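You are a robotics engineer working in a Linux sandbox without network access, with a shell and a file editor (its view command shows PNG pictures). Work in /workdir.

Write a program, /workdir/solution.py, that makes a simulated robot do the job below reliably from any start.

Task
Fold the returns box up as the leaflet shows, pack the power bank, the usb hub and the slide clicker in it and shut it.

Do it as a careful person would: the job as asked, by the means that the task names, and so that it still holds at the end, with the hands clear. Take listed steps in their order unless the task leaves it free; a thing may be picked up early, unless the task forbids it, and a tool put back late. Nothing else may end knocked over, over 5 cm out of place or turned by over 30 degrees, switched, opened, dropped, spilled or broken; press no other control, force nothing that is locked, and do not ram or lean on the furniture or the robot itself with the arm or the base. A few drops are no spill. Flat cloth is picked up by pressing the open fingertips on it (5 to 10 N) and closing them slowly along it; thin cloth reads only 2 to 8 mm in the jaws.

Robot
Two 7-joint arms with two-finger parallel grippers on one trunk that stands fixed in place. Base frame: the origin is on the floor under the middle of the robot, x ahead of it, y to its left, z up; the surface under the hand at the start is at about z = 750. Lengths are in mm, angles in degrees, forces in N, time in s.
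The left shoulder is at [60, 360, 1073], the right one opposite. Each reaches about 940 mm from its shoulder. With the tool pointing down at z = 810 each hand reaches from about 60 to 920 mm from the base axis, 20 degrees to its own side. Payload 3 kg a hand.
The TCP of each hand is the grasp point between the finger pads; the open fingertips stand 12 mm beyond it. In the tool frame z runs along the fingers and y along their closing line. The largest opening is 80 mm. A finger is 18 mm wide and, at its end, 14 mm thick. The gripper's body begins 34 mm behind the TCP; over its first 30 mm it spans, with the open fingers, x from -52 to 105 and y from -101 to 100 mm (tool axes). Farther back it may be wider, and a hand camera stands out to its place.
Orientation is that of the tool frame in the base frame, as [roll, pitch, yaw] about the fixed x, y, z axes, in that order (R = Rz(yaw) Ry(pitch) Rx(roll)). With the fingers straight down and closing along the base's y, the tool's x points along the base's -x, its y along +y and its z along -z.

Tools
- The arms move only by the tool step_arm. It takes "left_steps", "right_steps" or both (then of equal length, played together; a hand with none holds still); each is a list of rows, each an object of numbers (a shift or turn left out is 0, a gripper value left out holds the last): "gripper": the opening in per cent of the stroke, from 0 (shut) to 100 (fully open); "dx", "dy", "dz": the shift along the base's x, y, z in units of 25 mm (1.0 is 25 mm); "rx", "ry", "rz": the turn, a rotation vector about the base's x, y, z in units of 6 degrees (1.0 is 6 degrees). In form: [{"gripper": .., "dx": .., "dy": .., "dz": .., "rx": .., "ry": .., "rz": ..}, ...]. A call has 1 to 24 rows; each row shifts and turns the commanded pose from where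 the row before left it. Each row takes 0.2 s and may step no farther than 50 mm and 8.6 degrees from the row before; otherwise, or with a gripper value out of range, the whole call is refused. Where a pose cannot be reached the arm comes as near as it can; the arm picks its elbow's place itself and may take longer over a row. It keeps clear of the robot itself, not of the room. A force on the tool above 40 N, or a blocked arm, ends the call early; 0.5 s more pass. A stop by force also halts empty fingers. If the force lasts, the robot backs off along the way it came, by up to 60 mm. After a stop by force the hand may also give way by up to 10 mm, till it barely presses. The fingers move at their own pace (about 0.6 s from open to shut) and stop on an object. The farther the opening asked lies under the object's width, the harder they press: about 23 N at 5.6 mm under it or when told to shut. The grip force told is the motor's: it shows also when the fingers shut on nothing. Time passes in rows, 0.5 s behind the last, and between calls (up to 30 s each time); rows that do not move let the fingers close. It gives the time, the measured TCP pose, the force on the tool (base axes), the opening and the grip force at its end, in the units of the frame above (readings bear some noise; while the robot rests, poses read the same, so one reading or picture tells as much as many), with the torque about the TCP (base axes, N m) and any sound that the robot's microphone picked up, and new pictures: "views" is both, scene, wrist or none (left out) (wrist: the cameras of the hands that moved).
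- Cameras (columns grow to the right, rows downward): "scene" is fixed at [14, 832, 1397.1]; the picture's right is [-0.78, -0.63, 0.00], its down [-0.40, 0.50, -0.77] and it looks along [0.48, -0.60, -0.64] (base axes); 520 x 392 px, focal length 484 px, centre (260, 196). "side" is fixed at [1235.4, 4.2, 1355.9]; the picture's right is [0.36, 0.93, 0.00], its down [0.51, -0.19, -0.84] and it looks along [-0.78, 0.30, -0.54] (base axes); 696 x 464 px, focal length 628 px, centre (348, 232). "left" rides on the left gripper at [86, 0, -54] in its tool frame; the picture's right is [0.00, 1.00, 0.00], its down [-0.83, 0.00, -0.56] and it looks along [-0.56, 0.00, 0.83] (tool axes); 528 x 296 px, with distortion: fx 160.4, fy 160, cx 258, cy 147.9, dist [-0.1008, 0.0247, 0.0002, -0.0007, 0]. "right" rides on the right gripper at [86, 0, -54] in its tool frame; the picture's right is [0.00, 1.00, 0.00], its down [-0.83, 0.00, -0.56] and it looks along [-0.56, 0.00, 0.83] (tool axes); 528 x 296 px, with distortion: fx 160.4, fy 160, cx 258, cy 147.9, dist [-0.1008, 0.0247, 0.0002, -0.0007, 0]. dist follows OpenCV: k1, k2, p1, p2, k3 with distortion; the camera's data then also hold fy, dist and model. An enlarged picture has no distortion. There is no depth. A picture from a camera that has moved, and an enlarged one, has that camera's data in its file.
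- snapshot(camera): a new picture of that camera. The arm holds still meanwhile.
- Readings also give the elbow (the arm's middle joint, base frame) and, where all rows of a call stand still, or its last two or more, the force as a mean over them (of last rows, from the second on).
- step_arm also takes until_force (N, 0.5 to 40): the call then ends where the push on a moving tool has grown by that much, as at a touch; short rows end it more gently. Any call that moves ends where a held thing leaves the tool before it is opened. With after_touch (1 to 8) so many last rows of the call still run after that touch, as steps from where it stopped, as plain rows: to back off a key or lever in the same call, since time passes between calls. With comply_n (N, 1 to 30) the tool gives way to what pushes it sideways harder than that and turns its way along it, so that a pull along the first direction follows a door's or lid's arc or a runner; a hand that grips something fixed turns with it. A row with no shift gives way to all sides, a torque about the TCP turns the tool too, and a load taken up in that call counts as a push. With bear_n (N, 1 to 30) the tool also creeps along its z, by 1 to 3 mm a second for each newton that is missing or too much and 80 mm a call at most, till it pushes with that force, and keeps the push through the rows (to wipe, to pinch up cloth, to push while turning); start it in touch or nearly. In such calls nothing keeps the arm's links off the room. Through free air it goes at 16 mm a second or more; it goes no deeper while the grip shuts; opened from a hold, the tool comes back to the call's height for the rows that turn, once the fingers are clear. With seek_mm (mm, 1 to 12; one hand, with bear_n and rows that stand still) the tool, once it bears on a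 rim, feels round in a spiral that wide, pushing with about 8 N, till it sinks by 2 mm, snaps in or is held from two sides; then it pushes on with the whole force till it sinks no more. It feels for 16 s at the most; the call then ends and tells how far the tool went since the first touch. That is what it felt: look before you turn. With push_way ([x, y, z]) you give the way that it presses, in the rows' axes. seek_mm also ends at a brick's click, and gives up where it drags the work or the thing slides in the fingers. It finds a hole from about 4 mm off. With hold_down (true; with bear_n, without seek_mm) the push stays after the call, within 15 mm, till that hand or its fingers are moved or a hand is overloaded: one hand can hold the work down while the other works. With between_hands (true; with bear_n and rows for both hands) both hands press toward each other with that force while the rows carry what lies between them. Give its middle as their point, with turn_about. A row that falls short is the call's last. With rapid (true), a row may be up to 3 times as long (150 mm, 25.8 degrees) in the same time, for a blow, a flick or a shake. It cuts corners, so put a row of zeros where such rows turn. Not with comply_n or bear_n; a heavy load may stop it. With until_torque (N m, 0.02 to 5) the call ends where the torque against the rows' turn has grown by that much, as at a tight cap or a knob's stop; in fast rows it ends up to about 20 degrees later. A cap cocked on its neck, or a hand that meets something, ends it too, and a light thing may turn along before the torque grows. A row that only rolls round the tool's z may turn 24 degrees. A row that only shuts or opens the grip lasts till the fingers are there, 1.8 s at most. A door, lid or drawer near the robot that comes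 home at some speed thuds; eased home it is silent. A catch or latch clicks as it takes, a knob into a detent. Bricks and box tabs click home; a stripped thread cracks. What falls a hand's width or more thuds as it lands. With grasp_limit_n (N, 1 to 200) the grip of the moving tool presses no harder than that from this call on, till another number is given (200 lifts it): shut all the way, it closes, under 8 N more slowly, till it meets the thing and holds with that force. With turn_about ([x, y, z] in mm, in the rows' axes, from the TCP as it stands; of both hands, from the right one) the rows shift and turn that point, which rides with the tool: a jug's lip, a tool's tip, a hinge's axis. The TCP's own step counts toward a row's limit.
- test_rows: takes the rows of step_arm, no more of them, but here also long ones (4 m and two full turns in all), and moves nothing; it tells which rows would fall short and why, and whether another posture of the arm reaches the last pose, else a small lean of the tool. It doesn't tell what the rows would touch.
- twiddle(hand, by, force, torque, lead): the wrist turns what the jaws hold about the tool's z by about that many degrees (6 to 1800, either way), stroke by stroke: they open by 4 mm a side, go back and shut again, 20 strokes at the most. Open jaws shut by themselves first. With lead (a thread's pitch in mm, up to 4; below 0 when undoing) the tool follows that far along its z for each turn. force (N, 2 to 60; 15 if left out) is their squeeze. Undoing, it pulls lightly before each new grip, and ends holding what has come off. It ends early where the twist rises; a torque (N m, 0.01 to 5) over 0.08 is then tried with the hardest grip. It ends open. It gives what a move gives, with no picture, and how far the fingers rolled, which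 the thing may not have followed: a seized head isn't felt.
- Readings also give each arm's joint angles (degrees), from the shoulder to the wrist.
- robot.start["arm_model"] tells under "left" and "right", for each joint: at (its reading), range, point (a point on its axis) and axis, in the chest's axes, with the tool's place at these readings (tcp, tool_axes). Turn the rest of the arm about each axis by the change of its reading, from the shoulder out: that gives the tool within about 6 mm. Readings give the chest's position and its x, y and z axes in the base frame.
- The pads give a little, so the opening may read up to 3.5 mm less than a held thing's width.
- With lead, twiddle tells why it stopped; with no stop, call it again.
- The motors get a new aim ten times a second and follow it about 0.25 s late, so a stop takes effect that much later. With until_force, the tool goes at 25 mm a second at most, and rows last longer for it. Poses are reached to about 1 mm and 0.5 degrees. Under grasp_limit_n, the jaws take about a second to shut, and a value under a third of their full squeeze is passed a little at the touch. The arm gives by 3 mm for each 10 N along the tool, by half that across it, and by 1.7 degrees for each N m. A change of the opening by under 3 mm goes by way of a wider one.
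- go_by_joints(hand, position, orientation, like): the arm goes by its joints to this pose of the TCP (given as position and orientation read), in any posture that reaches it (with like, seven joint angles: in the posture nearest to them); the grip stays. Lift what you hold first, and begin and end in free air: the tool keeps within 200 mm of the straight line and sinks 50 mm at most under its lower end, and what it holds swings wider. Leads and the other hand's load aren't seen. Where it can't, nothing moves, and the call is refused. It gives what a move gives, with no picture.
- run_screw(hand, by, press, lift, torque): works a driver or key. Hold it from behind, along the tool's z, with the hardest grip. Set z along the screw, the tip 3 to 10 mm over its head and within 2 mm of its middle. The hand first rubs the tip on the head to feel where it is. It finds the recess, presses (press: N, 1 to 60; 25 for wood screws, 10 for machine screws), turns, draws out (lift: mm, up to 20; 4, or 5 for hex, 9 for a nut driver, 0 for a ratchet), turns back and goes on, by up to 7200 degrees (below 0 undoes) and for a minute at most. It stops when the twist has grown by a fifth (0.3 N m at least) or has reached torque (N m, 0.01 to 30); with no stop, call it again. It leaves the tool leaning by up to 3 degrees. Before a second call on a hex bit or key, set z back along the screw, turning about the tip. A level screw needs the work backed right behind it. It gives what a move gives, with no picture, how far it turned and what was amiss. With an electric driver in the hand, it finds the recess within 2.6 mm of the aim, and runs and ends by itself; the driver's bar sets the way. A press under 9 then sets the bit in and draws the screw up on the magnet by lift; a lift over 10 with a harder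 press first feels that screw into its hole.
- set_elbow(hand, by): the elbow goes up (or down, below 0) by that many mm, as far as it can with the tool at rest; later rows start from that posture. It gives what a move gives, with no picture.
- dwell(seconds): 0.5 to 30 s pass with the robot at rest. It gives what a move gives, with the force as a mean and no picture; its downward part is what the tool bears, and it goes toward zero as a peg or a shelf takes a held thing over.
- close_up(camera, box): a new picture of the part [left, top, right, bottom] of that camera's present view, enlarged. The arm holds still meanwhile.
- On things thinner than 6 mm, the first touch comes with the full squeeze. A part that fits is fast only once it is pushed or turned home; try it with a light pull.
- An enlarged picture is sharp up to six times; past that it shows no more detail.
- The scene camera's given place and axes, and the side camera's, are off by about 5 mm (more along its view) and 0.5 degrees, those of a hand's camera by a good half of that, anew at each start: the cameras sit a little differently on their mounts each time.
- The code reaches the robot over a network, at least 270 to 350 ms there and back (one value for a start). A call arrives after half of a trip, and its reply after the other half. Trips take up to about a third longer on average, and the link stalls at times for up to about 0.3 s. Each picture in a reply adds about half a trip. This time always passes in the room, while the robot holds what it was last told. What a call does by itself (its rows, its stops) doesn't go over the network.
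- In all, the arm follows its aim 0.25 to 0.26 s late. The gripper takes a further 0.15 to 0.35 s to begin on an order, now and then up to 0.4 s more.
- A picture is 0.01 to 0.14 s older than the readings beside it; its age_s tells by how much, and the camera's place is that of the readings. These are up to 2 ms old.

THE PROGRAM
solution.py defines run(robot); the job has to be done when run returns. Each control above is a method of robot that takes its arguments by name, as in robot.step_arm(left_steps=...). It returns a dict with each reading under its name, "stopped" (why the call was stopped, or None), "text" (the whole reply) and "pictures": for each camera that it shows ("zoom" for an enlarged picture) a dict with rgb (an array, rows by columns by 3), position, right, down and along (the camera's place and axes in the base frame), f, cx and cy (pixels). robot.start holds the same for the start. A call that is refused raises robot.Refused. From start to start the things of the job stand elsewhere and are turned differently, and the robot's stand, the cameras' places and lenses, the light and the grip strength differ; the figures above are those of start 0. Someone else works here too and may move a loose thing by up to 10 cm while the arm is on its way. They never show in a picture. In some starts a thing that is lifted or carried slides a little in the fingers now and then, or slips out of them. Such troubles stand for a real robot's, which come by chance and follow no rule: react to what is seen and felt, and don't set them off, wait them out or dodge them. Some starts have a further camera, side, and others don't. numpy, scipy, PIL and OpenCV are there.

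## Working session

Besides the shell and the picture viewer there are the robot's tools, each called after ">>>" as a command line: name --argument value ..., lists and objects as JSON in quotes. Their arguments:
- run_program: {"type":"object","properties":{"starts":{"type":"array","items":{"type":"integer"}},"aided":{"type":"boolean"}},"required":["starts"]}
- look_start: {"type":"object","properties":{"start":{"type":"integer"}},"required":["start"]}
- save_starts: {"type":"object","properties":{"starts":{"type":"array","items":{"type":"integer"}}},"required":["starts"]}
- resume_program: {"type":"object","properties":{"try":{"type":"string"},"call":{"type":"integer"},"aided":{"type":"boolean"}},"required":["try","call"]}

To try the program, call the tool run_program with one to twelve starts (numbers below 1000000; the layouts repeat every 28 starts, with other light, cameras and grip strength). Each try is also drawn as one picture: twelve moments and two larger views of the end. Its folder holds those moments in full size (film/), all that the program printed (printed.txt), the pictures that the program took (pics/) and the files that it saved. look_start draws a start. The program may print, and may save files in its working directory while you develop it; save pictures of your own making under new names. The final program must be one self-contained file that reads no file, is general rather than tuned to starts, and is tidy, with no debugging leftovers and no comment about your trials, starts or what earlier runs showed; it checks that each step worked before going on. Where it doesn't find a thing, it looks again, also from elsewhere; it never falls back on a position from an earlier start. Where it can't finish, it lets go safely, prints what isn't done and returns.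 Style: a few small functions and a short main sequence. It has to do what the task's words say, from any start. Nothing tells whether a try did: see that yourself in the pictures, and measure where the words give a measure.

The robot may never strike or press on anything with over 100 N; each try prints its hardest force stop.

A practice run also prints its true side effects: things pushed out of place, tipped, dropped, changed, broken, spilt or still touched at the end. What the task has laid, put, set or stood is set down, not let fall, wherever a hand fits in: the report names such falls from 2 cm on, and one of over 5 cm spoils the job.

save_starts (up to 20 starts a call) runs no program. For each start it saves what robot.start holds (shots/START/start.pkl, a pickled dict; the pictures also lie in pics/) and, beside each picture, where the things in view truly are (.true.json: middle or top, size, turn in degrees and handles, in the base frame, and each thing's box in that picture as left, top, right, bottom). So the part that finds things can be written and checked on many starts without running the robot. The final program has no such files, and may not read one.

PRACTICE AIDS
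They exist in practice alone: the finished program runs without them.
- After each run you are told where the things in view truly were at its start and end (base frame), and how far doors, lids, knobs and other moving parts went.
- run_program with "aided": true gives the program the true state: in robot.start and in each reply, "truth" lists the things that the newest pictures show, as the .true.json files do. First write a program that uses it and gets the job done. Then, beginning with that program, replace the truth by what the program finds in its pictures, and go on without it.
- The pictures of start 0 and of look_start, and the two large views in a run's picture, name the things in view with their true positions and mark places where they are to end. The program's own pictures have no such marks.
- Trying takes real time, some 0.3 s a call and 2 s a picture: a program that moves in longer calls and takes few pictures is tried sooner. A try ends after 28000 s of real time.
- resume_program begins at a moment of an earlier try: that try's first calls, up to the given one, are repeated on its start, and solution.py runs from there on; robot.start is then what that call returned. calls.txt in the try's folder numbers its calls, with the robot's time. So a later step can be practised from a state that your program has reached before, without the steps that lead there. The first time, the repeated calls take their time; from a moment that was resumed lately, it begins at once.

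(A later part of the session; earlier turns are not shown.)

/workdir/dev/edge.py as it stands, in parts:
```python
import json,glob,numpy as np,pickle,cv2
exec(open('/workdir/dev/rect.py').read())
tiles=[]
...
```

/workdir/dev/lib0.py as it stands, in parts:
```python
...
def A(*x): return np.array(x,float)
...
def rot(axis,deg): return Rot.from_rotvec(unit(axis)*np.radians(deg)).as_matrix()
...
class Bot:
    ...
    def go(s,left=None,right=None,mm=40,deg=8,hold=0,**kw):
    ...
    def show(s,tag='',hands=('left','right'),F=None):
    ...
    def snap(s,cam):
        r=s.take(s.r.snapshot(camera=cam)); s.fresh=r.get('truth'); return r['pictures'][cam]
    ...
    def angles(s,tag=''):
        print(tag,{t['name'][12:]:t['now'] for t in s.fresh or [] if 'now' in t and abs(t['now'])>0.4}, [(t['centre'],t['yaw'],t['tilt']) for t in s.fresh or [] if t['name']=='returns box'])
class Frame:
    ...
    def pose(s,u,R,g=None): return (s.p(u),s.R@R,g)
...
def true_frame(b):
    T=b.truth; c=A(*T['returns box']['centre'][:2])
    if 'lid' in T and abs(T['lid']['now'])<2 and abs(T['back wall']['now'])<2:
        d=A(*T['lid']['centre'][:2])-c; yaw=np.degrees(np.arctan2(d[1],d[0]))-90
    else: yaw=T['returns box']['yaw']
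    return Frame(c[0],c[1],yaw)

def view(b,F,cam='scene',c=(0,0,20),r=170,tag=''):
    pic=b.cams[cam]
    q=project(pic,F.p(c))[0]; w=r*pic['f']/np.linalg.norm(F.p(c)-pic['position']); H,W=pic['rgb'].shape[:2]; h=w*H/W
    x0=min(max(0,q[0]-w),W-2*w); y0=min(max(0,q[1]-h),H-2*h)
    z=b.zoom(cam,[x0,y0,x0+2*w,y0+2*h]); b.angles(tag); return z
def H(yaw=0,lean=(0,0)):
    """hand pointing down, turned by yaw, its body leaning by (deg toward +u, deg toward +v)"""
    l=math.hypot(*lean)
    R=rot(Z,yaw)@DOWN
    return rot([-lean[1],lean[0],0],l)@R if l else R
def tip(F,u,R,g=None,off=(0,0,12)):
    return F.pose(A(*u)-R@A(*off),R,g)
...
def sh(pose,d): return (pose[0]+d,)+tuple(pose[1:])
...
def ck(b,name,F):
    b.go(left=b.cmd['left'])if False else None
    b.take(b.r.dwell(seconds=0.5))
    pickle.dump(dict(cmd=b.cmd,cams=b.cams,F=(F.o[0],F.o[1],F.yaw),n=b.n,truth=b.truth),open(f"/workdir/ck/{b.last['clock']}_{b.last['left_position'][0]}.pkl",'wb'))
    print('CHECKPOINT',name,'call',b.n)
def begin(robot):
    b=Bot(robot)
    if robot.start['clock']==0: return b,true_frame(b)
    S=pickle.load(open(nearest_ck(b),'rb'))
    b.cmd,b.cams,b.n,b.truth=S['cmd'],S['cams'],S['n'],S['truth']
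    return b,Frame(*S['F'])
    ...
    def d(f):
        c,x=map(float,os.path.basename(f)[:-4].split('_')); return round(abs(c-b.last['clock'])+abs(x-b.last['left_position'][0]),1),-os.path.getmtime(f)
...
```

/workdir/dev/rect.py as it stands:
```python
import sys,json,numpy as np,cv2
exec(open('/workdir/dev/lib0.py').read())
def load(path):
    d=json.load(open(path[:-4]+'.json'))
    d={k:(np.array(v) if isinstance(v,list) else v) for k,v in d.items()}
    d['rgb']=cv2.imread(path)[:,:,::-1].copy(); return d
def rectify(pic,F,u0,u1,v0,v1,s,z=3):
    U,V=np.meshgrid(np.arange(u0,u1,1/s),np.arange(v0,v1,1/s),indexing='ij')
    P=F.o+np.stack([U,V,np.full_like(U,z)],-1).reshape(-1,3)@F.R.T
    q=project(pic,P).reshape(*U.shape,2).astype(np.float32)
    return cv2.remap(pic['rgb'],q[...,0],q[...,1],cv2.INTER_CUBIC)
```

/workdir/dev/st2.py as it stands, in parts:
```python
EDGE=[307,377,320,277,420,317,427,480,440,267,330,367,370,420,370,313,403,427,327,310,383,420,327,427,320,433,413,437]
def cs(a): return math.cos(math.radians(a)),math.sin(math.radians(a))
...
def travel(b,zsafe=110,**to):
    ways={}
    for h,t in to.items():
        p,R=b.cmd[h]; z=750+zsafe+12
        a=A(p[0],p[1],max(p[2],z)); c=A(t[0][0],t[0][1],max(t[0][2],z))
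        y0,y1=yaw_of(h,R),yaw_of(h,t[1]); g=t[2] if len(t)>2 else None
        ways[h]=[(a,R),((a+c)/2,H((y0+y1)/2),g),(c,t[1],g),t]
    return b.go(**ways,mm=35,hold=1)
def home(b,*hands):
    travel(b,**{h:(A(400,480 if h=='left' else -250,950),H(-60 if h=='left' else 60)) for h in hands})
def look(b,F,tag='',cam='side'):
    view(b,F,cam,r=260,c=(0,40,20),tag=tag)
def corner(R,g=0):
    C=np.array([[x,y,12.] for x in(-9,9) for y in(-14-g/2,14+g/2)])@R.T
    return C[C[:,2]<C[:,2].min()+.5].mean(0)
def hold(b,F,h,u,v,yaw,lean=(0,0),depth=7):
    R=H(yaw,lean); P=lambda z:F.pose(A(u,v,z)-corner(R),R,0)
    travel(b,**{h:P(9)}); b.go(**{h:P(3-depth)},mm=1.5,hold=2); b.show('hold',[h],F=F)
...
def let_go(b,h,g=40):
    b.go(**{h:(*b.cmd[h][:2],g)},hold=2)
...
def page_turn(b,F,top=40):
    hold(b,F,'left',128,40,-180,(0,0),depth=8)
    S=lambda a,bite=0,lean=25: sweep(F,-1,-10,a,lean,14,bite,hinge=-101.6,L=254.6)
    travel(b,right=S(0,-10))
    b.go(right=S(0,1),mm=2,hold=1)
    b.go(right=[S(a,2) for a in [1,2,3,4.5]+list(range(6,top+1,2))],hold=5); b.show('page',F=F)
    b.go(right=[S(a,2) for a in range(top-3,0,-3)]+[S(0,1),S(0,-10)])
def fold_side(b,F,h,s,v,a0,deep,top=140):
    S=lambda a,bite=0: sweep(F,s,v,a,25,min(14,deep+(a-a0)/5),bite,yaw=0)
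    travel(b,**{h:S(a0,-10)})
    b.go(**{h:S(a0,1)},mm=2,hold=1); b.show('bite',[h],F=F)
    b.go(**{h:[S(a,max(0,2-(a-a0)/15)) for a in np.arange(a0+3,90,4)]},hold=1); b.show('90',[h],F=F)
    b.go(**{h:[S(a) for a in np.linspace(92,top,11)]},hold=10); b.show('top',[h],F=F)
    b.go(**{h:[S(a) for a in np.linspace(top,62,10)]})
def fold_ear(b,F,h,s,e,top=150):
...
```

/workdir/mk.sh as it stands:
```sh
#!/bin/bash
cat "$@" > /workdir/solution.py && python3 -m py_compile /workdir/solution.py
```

>>> resume_program --try "029_start11" --call 9 --aided true

```text
start 11: the program ran to its end; ended at 123 s after 28 calls; force stops 1, the hardest at 40 N; side effects: none; picture: runs/031_start11/film.png
truly, at the start (base frame, mm): returns box middle [575.0, 242.0, 751.0], turned 15.0 degrees; power bank middle [444.0, -135.0, 760.0], turned 85.0 degrees; returns box inside top [575.0, 244.0, 753.0], turned 15.0 degrees; usb hub middle [739.0, -1.0, 759.0], turned -53.0 degrees; slide clicker middle [638.0, -137.0, 760.0], turned 76.0 degrees; returns box left side middle [453.0, 209.0, 751.0], turned to 0.0 degrees (shut 90.0, open 0.0); returns box left back ear middle [426.0, 307.0, 751.0], turned to 0.0 degrees (shut 90.0, open 0.0); returns box back wall middle [548.0, 341.0, 751.0], turned to -0.0 degrees (shut 90.0, open 0.0); returns box left front ear middle [480.0, 110.0, 751.0], turned to -0.0 degrees (shut 90.0, open 0.0); returns box front wall middle [602.0, 144.0, 751.0], turned to -0.0 degrees (shut 90.0, open 0.0); returns box left lid wing middle [409.0, 407.0, 751.0], turned to 0.0 degrees (shut 90.0, open 0.0); returns box wall top middle [610.0, 116.0, 751.0], turned to -0.0 degrees (shut 90.0, open 0.0); returns box lid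 middle [522.0, 434.0, 751.0], turned to 0.0 degrees (shut 90.0, open 0.0); returns box inner wall middle [617.0, 88.0, 751.0], turned to -0.0 degrees (shut 90.0, open 0.0); returns box right side middle [698.0, 276.0, 751.0], turned to 0.0 degrees (shut 90.0, open 0.0); returns box right back ear middle [671.0, 374.0, 751.0], turned to 0.0 degrees (shut 90.0, open 0.0)
truly, at the end (base frame, mm): returns box middle [494.0, 203.0, 752.0], turned 12.0 degrees; power bank middle [444.0, -135.0, 760.0], turned 85.0 degrees; usb hub middle [739.0, -1.0, 759.0], turned -53.0 degrees; slide clicker middle [638.0, -137.0, 760.0], turned 76.0 degrees; returns box lid flap middle [431.0, 488.0, 752.0], turned to 0.1 degrees (shut 90.0, open 0.0); returns box lid middle [451.0, 397.0, 751.0], turned to 0.0 degrees (shut 90.0, open 0.0); returns box left lid wing middle [336.0, 375.0, 752.0], turned to 0.1 degrees (shut 90.0, open 0.0); returns box right lid wing middle [564.0, 425.0, 752.0], turned to 1.3 degrees (shut 90.0, open 0.0); returns box left back ear middle [360.0, 277.0, 773.0], turned to -1.0 degrees (shut 90.0, open 0.0); returns box back wall middle [472.0, 302.0, 752.0], turned to -0.0 degrees (shut 90.0, open 0.0); returns box right back ear middle [578.0, 325.0, 776.0], turned to -0.1 degrees (shut 90.0, open 0.0); returns box left side middle [382.0, 178.0, 774.0], turned to 59.6 degrees (shut 90.0, open 0.0); returns box right side middle [600.0, 226.0, 776.0], turned to 74.3 degrees (shut 90.0, open 0.0); returns box left front ear middle [404.0, 78.0, 773.0], turned to -1.0 degrees (shut 90.0, open 0.0); returns box inner wall middle [528.0, 47.0, 752.0], turned to 0.1 degrees (shut 90.0, open 0.0); returns box wall top middle [522.0, 75.0, 752.0], turned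 to -0.1 degrees (shut 90.0, open 0.0)
truly, parts that move: returns box left side turns from 90 (shut) to 0 (open) degrees: 0 at the start, 0 to 136.6 on the way, 59.6 at the end; returns box left back ear turns from 90 (shut) to 0 (open) degrees: 0 at the start, -4.1 to 0 on the way, -1 at the end; returns box back wall turns from 90 (shut) to 0 (open) degrees: -0 at the start, -0 to 11.3 on the way, -0 at the end; returns box left front ear turns from 90 (shut) to 0 (open) degrees: -0 at the start, -4.1 to -0 on the way, -1 at the end; returns box front wall turns from 90 (shut) to 0 (open) degrees: -0 at the start, -0 to 0.3 on the way, 0.1 at the end; returns box left lid wing turns from 90 (shut) to 0 (open) degrees: 0 at the start, 0 to 0.1 on the way, 0.1 at the end; returns box wall top turns from 90 (shut) to 0 (open) degrees: -0 at the start, -0.1 to -0 on the way, -0.1 at the end; returns box lid turns from 90 (shut) to 0 (open) degrees: 0 at the start, -0.1 to 4.7 on the way, 0 at the end
resume /workdir/ck/29.4_398.9.pkl 28.7 399.3
hold 36.6 l p[127.3  37.4  15.2] e[-0.7 -2.6  8.2] f[-5.9  1.2 18. ] o0.0 g22.7 
page 50.5 l p[128.8  37.2  15.2] e[ 0.8 -2.8  8.2] f[-0.5  1.3 16.9] o0.0 g23.1 | r p[-100.    -9.7  158.9] e[0.2 0.3 1.8] f[-1.9 -1.6 -0.4] o69.2 g0.1 
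 {'right side': 5.3, 'left side': 1.0, 'right back ear': 0.7, 'back wall': 0.7, 'right lid wing': 2.2, 'lid': 0.7} [([499.0, 203.0, 761.0], 12.0, 5)]
[499. 203. 750.] 12.154941697222228
hold 61.2 l p[43.  21.2 16.6] e[-0.4 -2.2  5. ] f[-4.1  1.8 13.6] o0.0 g22.8 
bite 67.9 r p[-159.5   -9.5   -5.7] e[-0.2  0.5 -0.1] f[-5.2 -0.  -1. ] o69.7 g0.1 
90 73.4 r p[-118.5   -9.9   46. ] e[-0.3  0.1  0.2] f[-3.9  1.9 -1.7] o70.0 g0.1 
top 78.5 r p[-88.1  -9.6  35.6] e[-0.9  0.4  1.8] f[-6.1 -1.6  2.5] o69.9 g0.1 
 {'left side': 75.7, 'right side': 12.8, 'left front ear': -1.0, 'right back ear': 0.7, 'left back ear': -1.0} [([499.0, 203.0, 751.0], 12.0, 0)]
[499. 203. 750.] 12.154941697222228
STOPPED stopped in row 21 (right hand): the force on the tool passed its limit at 40 N (the readings are from after the stop); the commanded pose is now the measured one []
hold 95.9 r p[-26.5 -41.8  17.8] e[0.7 0.4 6. ] f[ 0.2 -0.2 12. ] o0.0 g0.0 
bite 102.7 l p[162.1   7.4  14.8] e[ 1.6 -2.6  4.7] f[6.5 0.6 7.6] o69.9 g0.0 
90 107.6 l p[117.    8.   46.8] e[-0.7 -2.   0.9] f[3.9 0.6 0.1] o69.9 g0.0 
top 112.8 l p[85.6  8.1 35.8] e[-1.5 -1.9  2. ] f[1.5 0.6 3.3] o69.9 g0.1 
 {'right side': 74.3, 'left side': 57.6, 'left front ear': -1.0, 'left back ear': -1.0, 'right lid wing': 1.3} [([494.0, 203.0, 751.0], 12.0, 0)]
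 {'right lid wing': 1.3, 'left back ear': -1.0, 'left side': 59.6, 'right side': 74.3, 'left front ear': -1.0} [([494.0, 203.0, 752.0], 12.0, 0)]
[494. 203. 750.] 12.497532723440486
CHECKPOINT sides call 37
```

```bash
cd /workdir
cat > dev/e12.py <<'E'
def run(robot):
    b,F=begin(robot); edge=EDGE[11]
    page_turn(b,F); F=true_frame(b)
    hold(b,F,'left',50,35,-180,(0,10))
    fold_side(b,F,'right',-1,-10,0,14); look(b,F); F=true_frame(b); print(F.o,F.yaw)
    home(b,'left')
    hold(b,F,'right',-55,-45,0,(0,-10))
    fold_side(b,F,'left',1,10,b.truth['right side']['now'],9); look(b,F)
    home(b,'left','right'); look(b,F); F=true_frame(b); print(F.o,F.yaw)
    ck(b,'sides',F)
    hold(b,F,'left',20,190,-90)
    for s in(1,-1):
        fold_ear(b,F,'right',s,-1); look(b,F)
    home(b,'left','right')
    hold(b,F,'right',0,-160,90)
    for s in(1,-1):
        fold_ear(b,F,'left',s,1); look(b,F)
    home(b,'left','right');view(b,F,r=200);look(b,F); F=true_frame(b)
    ck(b,'ears',F)
E
./mk.sh dev/lib0.py dev/st2.py dev/e12.py
```

```text
(no output)
```

>>> resume_program --try "029_start11" --call 9 --aided true

```text
start 11: the program ran to its end; ended at 207 s after 60 calls; force stops 1, the hardest at 41 N; side effects: none; picture: runs/032_start11/film.png
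truly, at the start (base frame, mm): returns box middle [575.0, 242.0, 751.0], turned 15.0 degrees; power bank middle [444.0, -135.0, 760.0], turned 85.0 degrees; returns box inside top [575.0, 244.0, 753.0], turned 15.0 degrees; usb hub middle [739.0, -1.0, 759.0], turned -53.0 degrees; slide clicker middle [638.0, -137.0, 760.0], turned 76.0 degrees; returns box left side middle [453.0, 209.0, 751.0], turned to 0.0 degrees (shut 90.0, open 0.0); returns box left back ear middle [426.0, 307.0, 751.0], turned to 0.0 degrees (shut 90.0, open 0.0); returns box back wall middle [548.0, 341.0, 751.0], turned to -0.0 degrees (shut 90.0, open 0.0); returns box left front ear middle [480.0, 110.0, 751.0], turned to -0.0 degrees (shut 90.0, open 0.0); returns box front wall middle [602.0, 144.0, 751.0], turned to -0.0 degrees (shut 90.0, open 0.0); returns box left lid wing middle [409.0, 407.0, 751.0], turned to 0.0 degrees (shut 90.0, open 0.0); returns box wall top middle [610.0, 116.0, 751.0], turned to -0.0 degrees (shut 90.0, open 0.0); returns box lid middle [522.0, 434.0, 751.0], turned to 0.0 degrees (shut 90.0, open 0.0); returns box inner wall middle [617.0, 88.0, 751.0], turned to -0.0 degrees (shut 90.0, open 0.0); returns box right side middle [698.0, 276.0, 751.0], turned to 0.0 degrees (shut 90.0, open 0.0); returns box right back ear middle [671.0, 374.0, 751.0], turned to 0.0 degrees (shut 90.0, open 0.0)
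truly, at the end (base frame, mm): returns box middle [456.0, 177.0, 752.0], turned -18.0 degrees; power bank middle [444.0, -135.0, 760.0], turned 85.0 degrees; returns box inside top [457.0, 178.0, 753.0], turned -18.0 degrees; usb hub middle [739.0, -1.0, 759.0], turned -53.0 degrees; slide clicker middle [638.0, -137.0, 760.0], turned 76.0 degrees; returns box left lid wing middle [410.0, 405.0, 752.0], turned to 0.2 degrees (shut 90.0, open 0.0); returns box left back ear middle [386.0, 307.0, 776.0], turned to -1.0 degrees (shut 90.0, open 0.0); returns box lid flap middle [549.0, 453.0, 752.0], turned to 0.3 degrees (shut 90.0, open 0.0); returns box lid middle [520.0, 366.0, 751.0], turned to 0.0 degrees (shut 90.0, open 0.0); returns box back wall middle [489.0, 274.0, 752.0], turned to 0.1 degrees (shut 90.0, open 0.0); returns box left side middle [354.0, 211.0, 776.0], turned to 75.6 degrees (shut 90.0, open 0.0); returns box right lid wing middle [631.0, 332.0, 752.0], turned to 1.3 degrees (shut 90.0, open 0.0); returns box inner wall middle [406.0, 25.0, 753.0], turned to 1.3 degrees (shut 90.0, open 0.0); returns box right back ear middle [591.0, 239.0, 776.0], turned to 0.6 degrees (shut 90.0, open 0.0); returns box right front ear middle [522.0, 47.0, 778.0], turned to 10.5 degrees (shut 90.0, open 0.0); returns box wall top middle [415.0, 52.0, 752.0], turned to 1.3 degrees (shut 90.0, open 0.0)
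truly, parts that move: returns box left side turns from 90 (shut) to 0 (open) degrees: 0 at the start, 0 to 136.4 on the way, 75.6 at the end; returns box left back ear turns from 90 (shut) to 0 (open) degrees: 0 at the start, -3.7 to 0 on the way, -1 at the end; returns box back wall turns from 90 (shut) to 0 (open) degrees: -0 at the start, -0.9 to 11.5 on the way, 0.1 at the end; returns box left front ear turns from 90 (shut) to 0 (open) degrees: -0 at the start, -3.7 to 33 on the way, 29.2 at the end; returns box front wall turns from 90 (shut) to 0 (open) degrees: -0 at the start, -5.8 to 0.3 on the way, -0 at the end; returns box left lid wing turns from 90 (shut) to 0 (open) degrees: 0 at the start, 0 to 0.2 on the way, 0.2 at the end; returns box wall top turns from 90 (shut) to 0 (open) degrees: -0 at the start, -0.1 to 1.7 on the way, 1.3 at the end; returns box lid turns from 90 (shut) to 0 (open) degrees: 0 at the start, -0.1 to 5 on the way, 0 at the end
'left back ear': -1.1, 'wall top': 0.8} [([469.0, 206.0, 751.0], 6.0, 0)]
 {'right front ear': 3.2, 'right lid wing': 1.3, 'right side': 75.1, 'right back ear': -1.3, 'left back ear': -1.1, 'wall top': 0.7} [([454.0, 205.0, 752.0], 1.0, 0)]
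ear 152.1 r p[-89.1 -35.7  43.1] e[-0.8  1.5  1.1] f[ 0.5  0.2 -0.1] o30.2 g0.1 
 {'lid': 0.7, 'wall top': 0.7, 'back wall': -0.9, 'right lid wing': 1.3, 'left front ear': 33.0, 'inner wall': 0.9, 'right front ear': 3.2, 'right back ear': -1.3, 'left side': 75.7} [([425.0, 212.0, 752.0], -9.0, 0)]
 {'lid': 0.7, 'wall top': 0.7, 'back wall': -0.9, 'inner wall': 0.9, 'right lid wing': 1.3, 'left front ear': 33.0, 'right back ear': -1.3, 'right front ear': 3.2} [([425.0, 212.0, 752.0], -9.0, 0)]
hold 169.2 r p[  -0.5 -158.    12.1] e[-0.5  2.   4.1] f[-6.8 -5.2 10.9] o0.1 g21.6 
ear 178.8 l p[86.  33.5 42.8] e[-2.3 -3.7  0.8] f[ 1.1 -0.2  0.7] o28.9 g0.0 
 {'right front ear': 3.2, 'right back ear': 1.4, 'right side': 74.9, 'right lid wing': 1.3, 'wall top': 0.7, 'inner wall': 0.9, 'left front ear': 32.9} [([391.0, 189.0, 752.0], -11.0, 0)]
 {'right front ear': 3.0, 'right lid wing': 1.3, 'right back ear': 1.5, 'right side': 75.2, 'wall top': 0.7, 'inner wall': 0.9, 'left front ear': 32.9} [([384.0, 187.0, 752.0], -10.0, 0)]
STOPPED None ['left hand out of reach, approached as far as the arm can: row 11 (row 11: joint 4 at its end (1 is at the shoulder); short by 8.0 mm and 0.0 degrees)']
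STOPPED stopped in row 18 (left hand): the force on the tool passed its limit at 41 N (the readings are from after the stop); the commanded pose is now the measured one []
ear 194.4 l p[-82.   47.8  45. ] e[0. 0. 0.] f[-2.2  6.9  1. ] o47.4 g1.5 
 {'right front ear': 23.9, 'left side': 102.8, 'left back ear': -1.0, 'right side': 105.6, 'back wall': 1.3, 'front wall': -5.8, 'wall top': 1.6, 'inner wall': 1.5, 'left front ear': 29.5} [([467.0, 169.0, 754.0], -19.0, 2)]
 {'right front ear': 18.2, 'left back ear': -1.0, 'left side': 75.7, 'right side': 94.7, 'wall top': 1.3, 'inner wall': 1.3, 'left front ear': 29.2} [([459.0, 175.0, 752.0], -18.0, 0)]
 {'left back ear': -1.0, 'left side': 75.6, 'right lid wing': 1.3, 'inner wall': 1.3, 'right back ear': 0.6, 'right front ear': 10.5, 'wall top': 1.3} [([456.0, 177.0, 752.0], -18.0, 0)]
 {'left back ear': -1.0, 'left side': 75.6, 'right lid wing': 1.3, 'inner wall': 1.3, 'right back ear': 0.6, 'right front ear': 10.5, 'wall top': 1.3} [([456.0, 177.0, 752.0], -18.0, 0)]
CHECKPOINT ears call 69
```

```bash
cd /workdir; head -24 runs/032_start11/printed.txt | cut -c1-230
```

```text
resume /workdir/ck/29.4_398.9.pkl 28.7 399.3
hold 36.6 l p[127.5  37.3  15.2] e[-0.5 -2.7  8.2] f[-6.1  3.  18.4] o0.0 g22.7 
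page 50.5 l p[128.6  37.2  15.4] e[ 0.6 -2.8  8.4] f[-1.1  1.  17.3] o0.0 g22.8 | r p[-99.8  -9.8 158.7] e[0.4 0.2 1.6] f[-1.6 -0.5 -0.7] o69.6 g0.1 
hold 60.8 l p[49.6 21.3 15.6] e[-0.4 -2.   5.4] f[-2.3  1.2 14.5] o0.0 g22.8 
bite 67.3 r p[-160.1   -9.4   -5.8] e[-0.8  0.6 -0.2] f[-6.4 -1.7  0.1] o69.4 g0.0 
90 72.8 r p[-118.4   -9.2   46. ] e[-0.1  0.8  0.2] f[-3.3  0.1 -0.6] o69.6 g0.0 
top 77.9 r p[-87.9  -9.5  36.3] e[-0.8  0.5  2.5] f[-5.9  0.2  0.6] o69.7 g0.1 
 {'left side': 75.6, 'right side': 8.6, 'left front ear': -1.1, 'right back ear': 0.7, 'left back ear': -1.1} [([499.0, 203.0, 751.0], 13.0, 0)]
[499. 203. 750.] 12.497532723440486
hold 92.7 r p[-53.7 -32.9  16.3] e[1.3 0.4 6.1] f[-1.5  1.1  8.6] o0.0 g22.8 
bite 99.4 l p[167.5   6.6  14.8] e[ 6.4 -3.4  8.3] f[11.9 -0.1 13.4] o69.7 g0.0 
90 104.5 l p[119.1   7.3  45.7] e[ 1.2 -2.7 -0.2] f[ 4.1 -0.1  0.9] o69.8 g0.0 
top 109.5 l p[87.1  7.2 35.4] e[-0.  -2.8  1.6] f[0.5 0.8 4.1] o69.9 g0.1 
 {'right side': 73.2, 'left side': 75.4, 'left front ear': -1.1, 'left back ear': -1.1, 'right lid wing': 1.4} [([494.0, 203.0, 751.0], 13.0, 0)]
 {'right lid wing': 1.4, 'left back ear': -1.1, 'left side': 75.4, 'right side': 73.2, 'left front ear': -1.1} [([494.0, 202.0, 752.0], 13.0, 0)]
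[494. 202. 750.] 12.715336988894776
CHECKPOINT sides call 36
hold 125.1 l p[ 19.4 186.3  14.9] e[-0.6 -3.7  6.9] f[-5.9  1.7 19.3] o0.1 g22.5 
ear 136.2 r p[ 87.8 -35.8  44.1] e[-0.5  1.4  2.1] f[ 0.6 -0.3  3.2] o29.0 g0.0 
 {'right side': 119.2, 'right front ear': 1.6, 'right lid wing': 1.4, 'right back ear': -1.3, 'left back ear': -1.1, 'wall top': 0.8} [([469.0, 206.0, 751.0], 6.0, 0)]
 {'right front ear': 3.2, 'right lid wing': 1.3, 'right side': 75.1, 'right back ear': -1.3, 'left back ear': -1.1, 'wall top': 0.7} [([454.0, 205.0, 752.0], 1.0, 0)]
ear 152.1 r p[-89.1 -35.7  43.1] e[-0.8  1.5  1.1] f[ 0.5  0.2 -0.1] o30.2 g0.1 
 {'lid': 0.7, 'wall top': 0.7, 'back wall': -0.9, 'right lid wing': 1.3, 'left front ear': 33.0, 'inner wall': 0.9, 'right front ear': 3.2, 'right back ear': -1.3, 'left side': 75.7} [([425.0, 212.0, 752.0], -9.0, 0)]
 {'lid': 0.7, 'wall top': 0.7, 'back wall': -0.9, 'inner wall': 0.9, 'right lid wing': 1.3, 'left front ear': 33.0, 'right back ear': -1.3, 'right front ear': 3.2} [([425.0, 212.0, 752.0], -9.0, 0)]
```

```bash
cd /workdir; python - <<'E'
import pickle,numpy as np
st=pickle.load(open('shots/11/start.pkl','rb'))
for h in('left','right'):
    m=st['arm_model'][h]
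    print(h,{k:v for k,v in m.items() if k!='joints'})
    for j in m['joints']: print('  ',j)
print([k for k in st])
for s in range(0,28,3):
    st=pickle.load(open(f'shots/{s}/start.pkl','rb')); print(s,st['chest position'],st['left_position'],st['right_position'],st['left_orientation'],st['right_orientation'])
E
```

```text
left {'at': [9.43, -18.81, 6.37, 143.98, 2.51, 54.74, 13.99], 'range': [[-164.0, 164.0], [-99.0, 99.0], [-164.0, 164.0], [6.0, 174.0], [-164.0, 164.0], [-33.0, 179.0], [-209.0, 119.0]], 'point': [[60.0, 360.0, 0.0], [60.0, 360.0, 0.0], [-40.5, 376.7, 299.1], [34.6, 354.9, 325.6], [384.1, 264.0, 171.2], [384.1, 264.0, 171.2], [469.5, 242.7, 64.2]], 'axis': [[0.0, 0.0, -1.0], [0.1638, 0.9865, 0.0], [0.318, -0.0528, -0.9466], [0.2664, 0.9632, 0.0358], [-0.7923, 0.1977, 0.5773], [0.2421, 0.9703, 0.0], [0.0, 0.0, 1.0]], 'slides': [False, False, False, False, False, False, False], 'tcp': [469.5, 242.7, -35.8], 'tool_axes': [[-1.0, 0.0003, 0.0], [0.0003, 1.0, 0.0], [0.0, 0.0, -1.0]]}Traceback (most recent call last):
  File "<stdin>", line 6, in <module>
KeyError: 'joints'
```

```bash
cd /workdir; python - <<'E'
import pickle,numpy as np
st=pickle.load(open('shots/11/start.pkl','rb'))
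print(st['arm_model']['right'])
print([k for k in st])
for s in range(0,28,4):
    st=pickle.load(open(f'shots/{s}/start.pkl','rb')); print(s,st['chest position'],st['left_position'],st['right_position'],st['left_orientation'],st['right_orientation'])
E
```

```text
{'at': [11.73, 14.6, 4.37, 100.09, -1.21, 65.35, 16.49], 'range': [[-164.0, 164.0], [-99.0, 99.0], [-164.0, 164.0], [6.0, 174.0], [-164.0, 164.0], [-33.0, 179.0], [-209.0, 119.0]], 'point': [[60.0, -360.0, 0.0], [60.0, -360.0, 0.0], [138.0, -343.8, 305.8], [214.7, -321.5, 285.1], [582.8, -214.4, 199.8], [582.8, -214.4, 199.8], [667.2, -189.5, 92.8]], 'axis': [[0.0, 0.0, 1.0], [-0.2034, 0.9791, 0.0], [0.2469, 0.0513, 0.9677], [-0.275, 0.9613, 0.0192], [0.8716, 0.2576, -0.4171], [-0.2835, 0.959, 0.0], [-0.0001, 0.0, -1.0]], 'slides': [False, False, False, False, False, False, False], 'tcp': [667.2, -189.5, -7.2], 'tool_axes': [[-1.0, 0.0004, 0.0001], [0.0003, 1.0, 0.0], [-0.0001, 0.0, -1.0]]}
['stopped', 'text', 'clock', 'left_position', 'left_orientation', 'left_wrist_force', 'left_wrist_torque', 'left_opening', 'left_grasp_force', 'left_joint angles', 'left_elbow', 'right_position', 'right_orientation', 'right_wrist_force', 'right_wrist_torque', 'right_opening', 'right_grasp_force', 'right_joint angles', 'right_elbow', 'chest position', 'chest axes', 'pictures', 'arm_model']
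0 [-0.1, 0.2, 1073.0] [400.3, 417.4, 1018.9] [685.8, -14.5, 989.0] [180.0, 0.0, 180.0] [180.0, 0.0, 180.0]
4 [0.0, -0.1, 1073.0] [525.4, 123.1, 1018.5] [446.7, -275.2, 1041.9] [-180.0, 0.0, 180.0] [180.0, 0.0, 180.0]
8 [0.0, -0.0, 1073.0] [580.6, 343.4, 1020.5] [632.5, -202.5, 1050.9] [180.0, 0.0, -180.0] [180.0, 0.0, -180.0]
12 [-0.1, -0.0, 1072.9] [542.9, 147.9, 986.6] [521.9, -253.2, 1034.2] [-180.0, 0.0, -180.0] [-180.0, 0.0, -180.0]
16 [-0.1, 0.2, 1072.9] [520.0, 245.6, 1038.1] [478.5, -248.5, 1057.0] [-180.0, 0.0, -180.0] [180.0, 0.0, 180.0]
20 [-0.0, -0.1, 1072.9] [572.1, 152.7, 1057.3] [467.7, -229.4, 1043.6] [180.0, 0.0, -180.0] [180.0, 0.0, -180.0]
24 [0.1, 0.1, 1073.1] [569.6, 333.2, 1013.2] [573.8, -225.6, 1013.7] [180.0, 0.0, -180.0] [180.0, 0.0, 180.0]
```

```bash
cd /workdir; cat > dev/top.py <<'E'
import json,glob,numpy as np,pickle,cv2
exec(open('/workdir/dev/rect.py').read())
tiles=[]
for s in range(28):
    st=pickle.load(open(f'shots/{s}/start.pkl','rb'))
    F=Frame(0,0,0)
    im=rectify(st['pictures']['scene'],F,200,1100,-700,900,0.22,0); im2=rectify(st['pictures']['side'],F,200,1100,-700,900,0.22,0)
    m=im.sum(2)==0; im[m]=im2[m]
    im=np.ascontiguousarray(im[:,:,::-1])
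    for y in(-400,0,400): cv2.line(im,(int((y+700)*.22),0),(int((y+700)*.22),198),(0,0,255),1)
    cv2.putText(im,str(s),(3,15),0,.5,(0,255,255),1); tiles.append(im)
cv2.imwrite('v/a.png',np.vstack([np.hstack(tiles[i:i+4]) for i in range(0,28,4)]))
E
python dev/top.py
```

```text
(no output)
```

View /workdir/v/a.png

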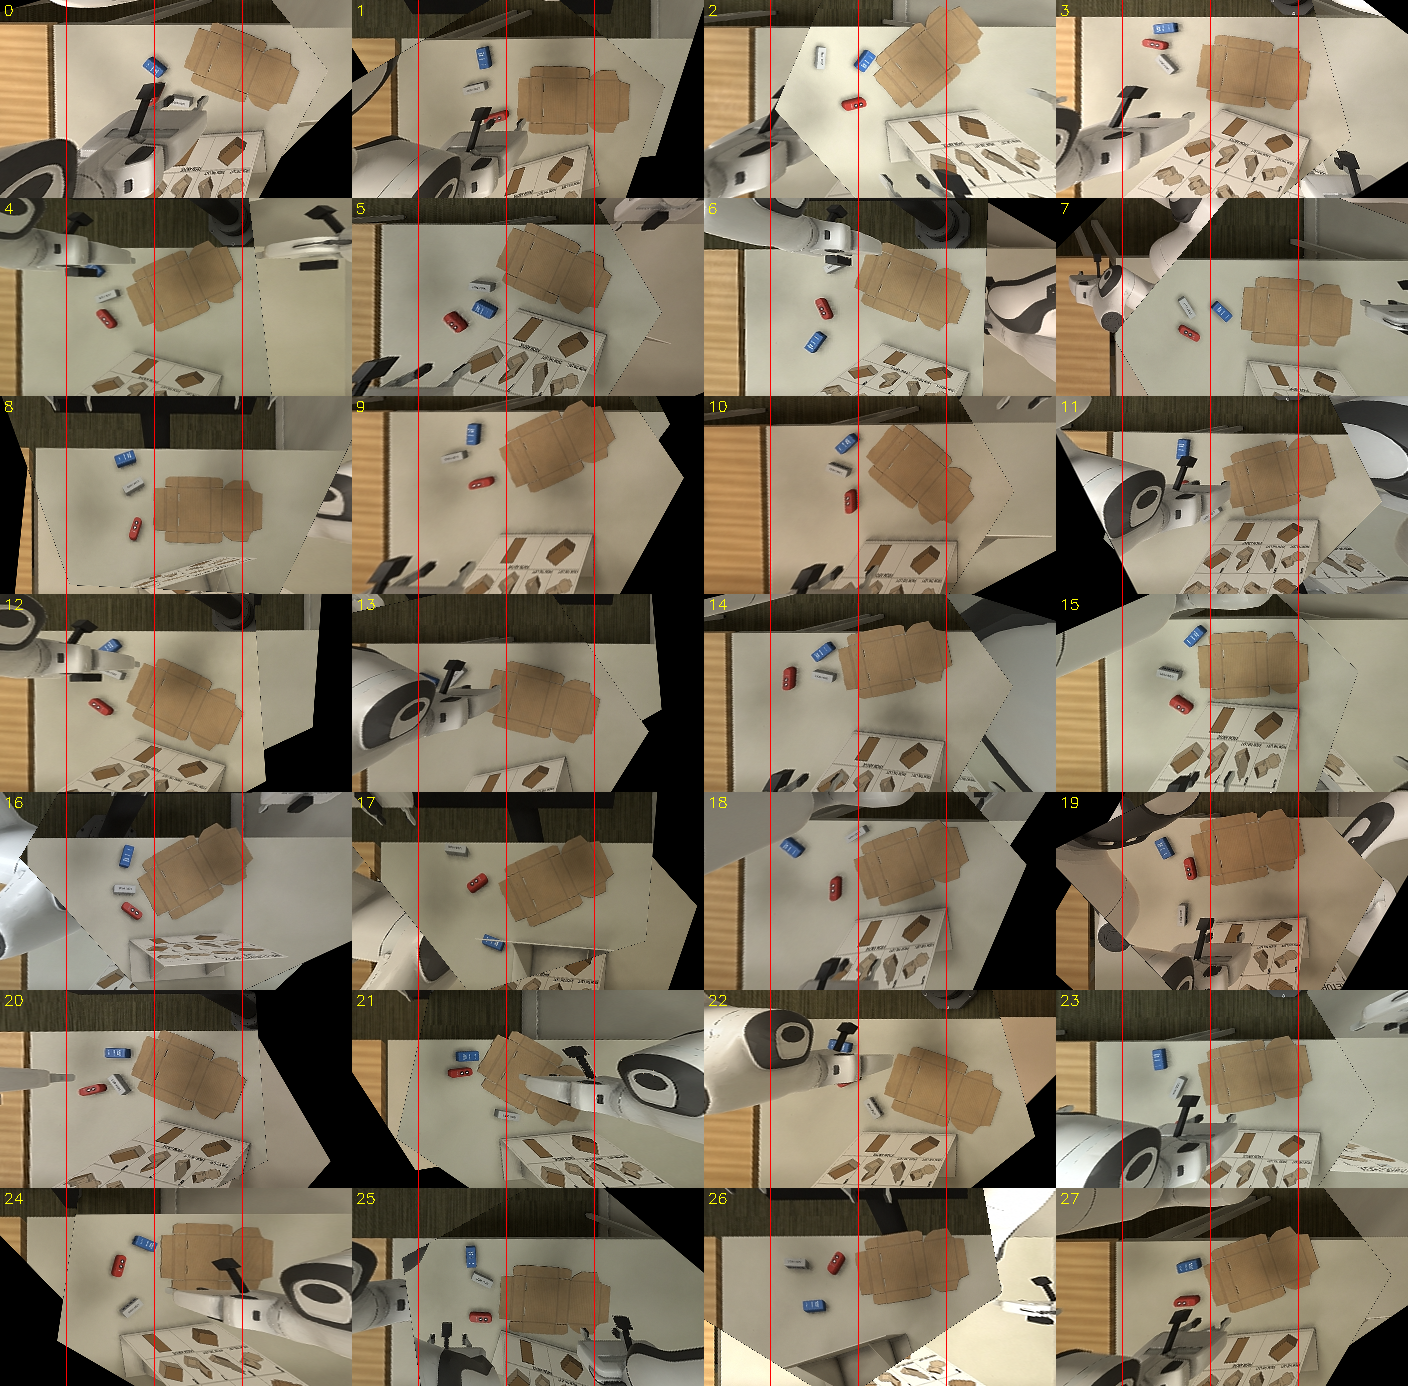

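```bash
cd /workdir
cat >> dev/st2.py <<'E'
def hold(b,F,h,u,v,yaw,lean=(0,0),depth=7,g=0):
    R=H(yaw,lean); P=lambda z:F.pose(A(u,v,z)-corner(R,g),R,g)
    travel(b,**{h:P(9)}); b.go(**{h:P(3-depth)},mm=1.5,hold=2); b.show('hold',[h],F=F)
def twist_ear(b,F,h,s,e,top=147,r=47,z=33):
    y0=-90 if h=='left' else 90
    def P(a,g):
        c,sn=cs(a); return tip(F,(s*(101.6-r*sn),e*(73.2+r*c),z),H(y0+s*e*a),g)
    travel(b,zsafe=80,**{h:P(0,50)})
    b.go(**{h:[P(0,g) for g in(38,26,16,8,0)]},hold=2); b.show('grip',[h],F=F)
    b.go(**{h:[P(a,0) for a in np.linspace(0,top,21)[1:]]},hold=4); b.show('ear',F=F); b.snap(h); b.angles()
    b.go(**{h:[P(a,0) for a in np.linspace(top,84,9)[1:]]+[P(84,30)]*3+[sh(P(84,30),45*Z)]},mm=15)
E
cat > dev/e13.py <<'E'
def run(robot):
    b,F=begin(robot); edge=EDGE[11]
    hold(b,F,'left',20,150,-90,g=80)
    for s in(1,-1):
        twist_ear(b,F,'right',s,-1); look(b,F); F=true_frame(b)
    home(b,'left','right')
    hold(b,F,'right',0,-160,90,g=80)
    for s in(1,-1):
        twist_ear(b,F,'left',s,1); look(b,F); F=true_frame(b)
    home(b,'left','right');view(b,F,r=200);look(b,F); F=true_frame(b)
    ck(b,'ears',F)
E
./mk.sh dev/lib0.py dev/st2.py dev/e13.py
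```

```text
(no output)
```

>>> resume_program --try "032_start11" --call 36 --aided true

```text
start 11: the program ran to its end; ended at 213 s after 33 calls; force stops 0; side effects: none; picture: runs/033_start11/film.png
truly, at the start (base frame, mm): returns box middle [575.0, 242.0, 751.0], turned 15.0 degrees; power bank middle [444.0, -135.0, 760.0], turned 85.0 degrees; returns box inside top [575.0, 244.0, 753.0], turned 15.0 degrees; usb hub middle [739.0, -1.0, 759.0], turned -53.0 degrees; slide clicker middle [638.0, -137.0, 760.0], turned 76.0 degrees; returns box left side middle [453.0, 209.0, 751.0], turned to 0.0 degrees (shut 90.0, open 0.0); returns box left back ear middle [426.0, 307.0, 751.0], turned to 0.0 degrees (shut 90.0, open 0.0); returns box back wall middle [548.0, 341.0, 751.0], turned to -0.0 degrees (shut 90.0, open 0.0); returns box left front ear middle [480.0, 110.0, 751.0], turned to -0.0 degrees (shut 90.0, open 0.0); returns box front wall middle [602.0, 144.0, 751.0], turned to -0.0 degrees (shut 90.0, open 0.0); returns box left lid wing middle [409.0, 407.0, 751.0], turned to 0.0 degrees (shut 90.0, open 0.0); returns box wall top middle [610.0, 116.0, 751.0], turned to -0.0 degrees (shut 90.0, open 0.0); returns box lid middle [522.0, 434.0, 751.0], turned to 0.0 degrees (shut 90.0, open 0.0); returns box inner wall middle [617.0, 88.0, 751.0], turned to -0.0 degrees (shut 90.0, open 0.0); returns box right side middle [698.0, 276.0, 751.0], turned to 0.0 degrees (shut 90.0, open 0.0); returns box right back ear middle [671.0, 374.0, 751.0], turned to 0.0 degrees (shut 90.0, open 0.0)
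truly, at the end (base frame, mm): returns box middle [496.0, 202.0, 752.0], turned 13.0 degrees; power bank middle [444.0, -135.0, 760.0], turned 85.0 degrees; returns box inside top [496.0, 203.0, 753.0], turned 13.0 degrees; usb hub middle [739.0, -1.0, 759.0], turned -53.0 degrees; slide clicker middle [638.0, -137.0, 760.0], turned 76.0 degrees; returns box lid flap middle [432.0, 486.0, 752.0], turned to 0.1 degrees (shut 90.0, open 0.0); returns box lid middle [452.0, 396.0, 752.0], turned to 0.0 degrees (shut 90.0, open 0.0); returns box left lid wing middle [338.0, 373.0, 752.0], turned to 0.1 degrees (shut 90.0, open 0.0); returns box right lid wing middle [565.0, 425.0, 752.0], turned to 1.3 degrees (shut 90.0, open 0.0); returns box left back ear middle [401.0, 260.0, 783.0], turned to 80.0 degrees (shut 90.0, open 0.0); returns box back wall middle [474.0, 301.0, 752.0], turned to -0.1 degrees (shut 90.0, open 0.0); returns box right back ear middle [558.0, 296.0, 784.0], turned to 80.3 degrees (shut 90.0, open 0.0); returns box left side middle [392.0, 178.0, 776.0], turned to 76.2 degrees (shut 90.0, open 0.0); returns box right side middle [602.0, 226.0, 776.0], turned to 74.6 degrees (shut 90.0, open 0.0); returns box inner wall middle [532.0, 46.0, 752.0], turned to 0.2 degrees (shut 90.0, open 0.0); returns box left front ear middle [436.0, 107.0, 783.0], turned to 79.7 degrees (shut 90.0, open 0.0)
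truly, parts that move: returns box left side turns from 90 (shut) to 0 (open) degrees: 0 at the start, 0 to 136.9 on the way, 76.2 at the end; returns box left back ear turns from 90 (shut) to 0 (open) degrees: 0 at the start, -4.8 to 147.1 on the way, 80 at the end; returns box back wall turns from 90 (shut) to 0 (open) degrees: -0 at the start, -0.4 to 11.6 on the way, -0.1 at the end; returns box left front ear turns from 90 (shut) to 0 (open) degrees: -0 at the start, -4.8 to 146.9 on the way, 79.7 at the end; returns box front wall turns from 90 (shut) to 0 (open) degrees: -0 at the start, -0 to 0.3 on the way, 0.1 at the end; returns box left lid wing turns from 90 (shut) to 0 (open) degrees: 0 at the start, 0 to 0.1 on the way, 0.1 at the end; returns box wall top turns from 90 (shut) to 0 (open) degrees: -0 at the start, -0.3 to -0 on the way, -0.3 at the end; returns box lid turns from 90 (shut) to 0 (open) degrees: 0 at the start, -0.1 to 5 on the way, 0 at the end
[-4.4 -0.2 18. ] o79.9 g0.3 | r p[ 77.  -34.1  47. ] e[ 1.  -0.3  2. ] f[ 2.2 -2.  -0.4] o2.3 g20.1 
 {'right front ear': 146.3, 'right side': 90.4, 'right back ear': -0.8, 'right lid wing': 1.4, 'left back ear': -1.1} [([496.0, 202.0, 752.0], 12.0, 0)]
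 {'right front ear': 79.5, 'right back ear': -0.8, 'right side': 74.5, 'right lid wing': 1.4, 'left back ear': -1.1} [([496.0, 202.0, 752.0], 12.0, 0)]
grip 148.2 r p[-100.1 -120.8   47.5] e[ 1.5 -0.6  2.5] f[-0.9 -2.3  0.1] o2.5 g28.7 
ear 153.9 l p[ 17.2 146.   15. ] e[-0.1 -4.5  7. ] f[-4.1 -0.3 18.1] o79.8 g0.1 | r p[-75.1 -32.9  47.7] e[0.9 0.9 2.7] f[2.1 2.9 2.1] o2.5 g28.7 
 {'left front ear': 146.9, 'left side': 89.4, 'right back ear': -0.8, 'right lid wing': 1.3, 'left back ear': -1.0} [([497.0, 202.0, 752.0], 12.0, 0)]
 {'left front ear': 79.8, 'right back ear': -0.8, 'left side': 76.0, 'right lid wing': 1.3, 'left back ear': -1.0} [([497.0, 202.0, 752.0], 12.0, 0)]
hold 171.3 r p[   0.9 -158.5   15.2] e[0.9 1.5 7.2] f[-3.1 -0.9 11.8] o80.1 g0.1 
grip 177.3 l p[101.2 117.9  47.3] e[-0.4 -2.3  2.3] f[ 1.3 -0.6 -0.1] o2.6 g21.9 
ear 182.9 l p[77.5 34.4 47. ] e[1.5 0.6 2. ] f[1.3 7.  2.5] o2.6 g21.9 | r p[   1.2 -160.1   15.2] e[ 1.2 -0.1  7.2] f[-3.1 -4.6 12.3] o80.1 g0.8 
 {'right back ear': 147.9, 'right side': 91.5, 'right front ear': 79.5, 'left front ear': 79.7, 'right lid wing': 1.3, 'left side': 76.0} [([498.0, 201.0, 752.0], 12.0, 0)]
 {'right back ear': 80.4, 'right side': 74.7, 'right front ear': 79.5, 'left front ear': 79.7, 'right lid wing': 1.3, 'left back ear': -1.0} [([496.0, 202.0, 752.0], 13.0, 0)]
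grip 194.6 l p[-101.5  119.2   46. ] e[ 0.1 -1.   1. ] f[1.6 2.9 0. ] o2.3 g29.1 
ear 200.3 l p[-75.2  34.1  45.6] e[0.8 0.3 0.6] f[-1.7  5.8  3. ] o2.3 g28.7 | r p[   1.9 -159.5   15.2] e[1.9 0.8 7.2] f[-0.8 -2.9 13.1] o80.1 g0.6 
 {'left back ear': 147.1, 'left side': 90.6, 'left front ear': 79.7, 'right front ear': 79.5, 'right back ear': 80.3} [([497.0, 202.0, 751.0], 13.0, 0)]
 {'left back ear': 80.0, 'left side': 76.2, 'right front ear': 79.5, 'left front ear': 79.7, 'right back ear': 80.3} [([497.0, 202.0, 752.0], 13.0, 0)]
 {'right lid wing': 1.3, 'left back ear': 80.0, 'right back ear': 80.3, 'left side': 76.2, 'right side': 74.6, 'left front ear': 79.7} [([496.0, 202.0, 752.0], 13.0, 0)]
 {'right lid wing': 1.3, 'left back ear': 80.0, 'right back ear': 80.3, 'left side': 76.2, 'right side': 74.6, 'left front ear': 79.7} [([496.0, 202.0, 752.0], 13.0, 0)]
CHECKPOINT ears call 69
```

```bash
cd /workdir
cat >> dev/st2.py <<'E'
def turned(F,pose,axis,point,deg):
    R=rot(F.R@A(*axis),deg); c=F.p(point)
    return (c+R@(pose[0]-c),R@pose[1])+tuple(pose[2:])
def grip_wall(b,F,h,s,v,lean=0,z=25):
    R=H(-90 if h=='left' else 90,(0,lean))
    travel(b,zsafe=80,**{h:tip(F,(s*101.6,v,z),R,50)})
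    b.go(**{h:[tip(F,(s*101.6,v,z),R,g) for g in(38,26,16,8,0)]},hold=2); b.show('grip',[h],F=F)
    return tip(F,(s*101.6,v,z),R,0)
def raise_front(b,F,tilt=9,lean=15):
    W=grip_wall(b,F,'left',1,30,lean=12)
    Wt=lambda t: turned(F,W,(-1,0,0),(0,76.5,1.5),t)
    b.go(left=[Wt(t) for t in np.linspace(0,tilt,5)],hold=1); look(b,F,'pitched')
    R=H(90,(0,-lean)); L=107.5
    def S(a,bite=0,deep=14):
        c,sn=cs(a); e,n,f=A(c,sn),A(sn,-c),A(*cs(lean)[::-1])
        T=L*e+1.5*n-deep*(f if a<90-lean else e)-bite*e
        return tip(F,(35,-76.5-T[0],1.5+T[1]),R,80,off=(-9,0,12))
    a0=14
    travel(b,right=S(a0,-12)); b.go(right=S(a0,2.5),mm=2,hold=1); b.show('bite',F=F)
    ts=np.linspace(tilt,0,7)
    b.go(left=[Wt(t) for t in ts],right=[S(a0+(tilt-t)*.8,2.5) for t in ts],hold=1); b.show('flat',F=F); look(b,F)
    b.go(right=[S(a,max(0,2.5-(a-21)/15)) for a in np.linspace(24,92,20)],hold=3); b.show('up',F=F); look(b,F)
    b.go(right=[S(a) for a in np.linspace(90,45,8)]+[S(45,-15)]); look(b,F)
    let_go(b,'left',50)
def roll_pose(F,beta,g,r=35,u=0):
    half=(beta+90)/2; d=lambda a: A(-cs(a)[0],cs(a)[1])
    h3=A(-76.5,52.6)+6.8*d(half); c=h3+r*d(beta)+1.5*d(beta-90)
    pad=c[0]-14*np.clip((195-beta)/30,0,1)
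    if g is None: g=pad+78
    return tip(F,(u,pad-g/2,c[1]),H(0),max(g,0))
def roll_front(b,F):
    def U(a,back=0):
        c,sn=cs(a); return tip(F,(0,-76.5-107.5*c-1.5*sn-18-30-back,1.5+107.5*sn-15),H(0),60)
    travel(b,zsafe=120,right=U(46,8))
    b.go(right=[U(a) for a in np.linspace(46,86,9)]+[roll_pose(F,90,60)],hold=1); b.show('90',F=F); look(b,F)
    for b0,b1 in((90,130),(130,180)):
        b.go(right=[roll_pose(F,x,60) for x in np.arange(b0+5,b1+1,5)],hold=1); b.show(str(b1),F=F); look(b,F)
    b.go(right=[roll_pose(F,x,g) for x,g in((187,60),(195,60),(202,58),(208,52),(213,46),(218,40))],hold=2); b.show('218',F=F); look(b,F)
    b.go(right=[roll_pose(F,x,None) for x in np.arange(224,261,6)],hold=2); b.show('260',F=F); look(b,F)
    p=roll_pose(F,270,None); b.go(right=[p,p[:2]+(0,)],hold=4); b.show('pinch',F=F); look(b,F)
    b.go(right=p[:2]+(40,),hold=3); look(b,F)
E
cat > dev/e14.py <<'E'
def run(robot):
    b,F=begin(robot); edge=EDGE[11]
    raise_front(b,F); F=true_frame(b); print(F.o,F.yaw)
    hold(b,F,'left',0,110,-90,(0,15),g=80,depth=9)
    ck(b,'raised',F)
    roll_front(b,F)
    home(b,'left','right');view(b,F,r=200);look(b,F); F=true_frame(b)
    ck(b,'rolled',F)
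E
./mk.sh dev/lib0.py dev/st2.py dev/e14.py
```

```text
(no output)
```

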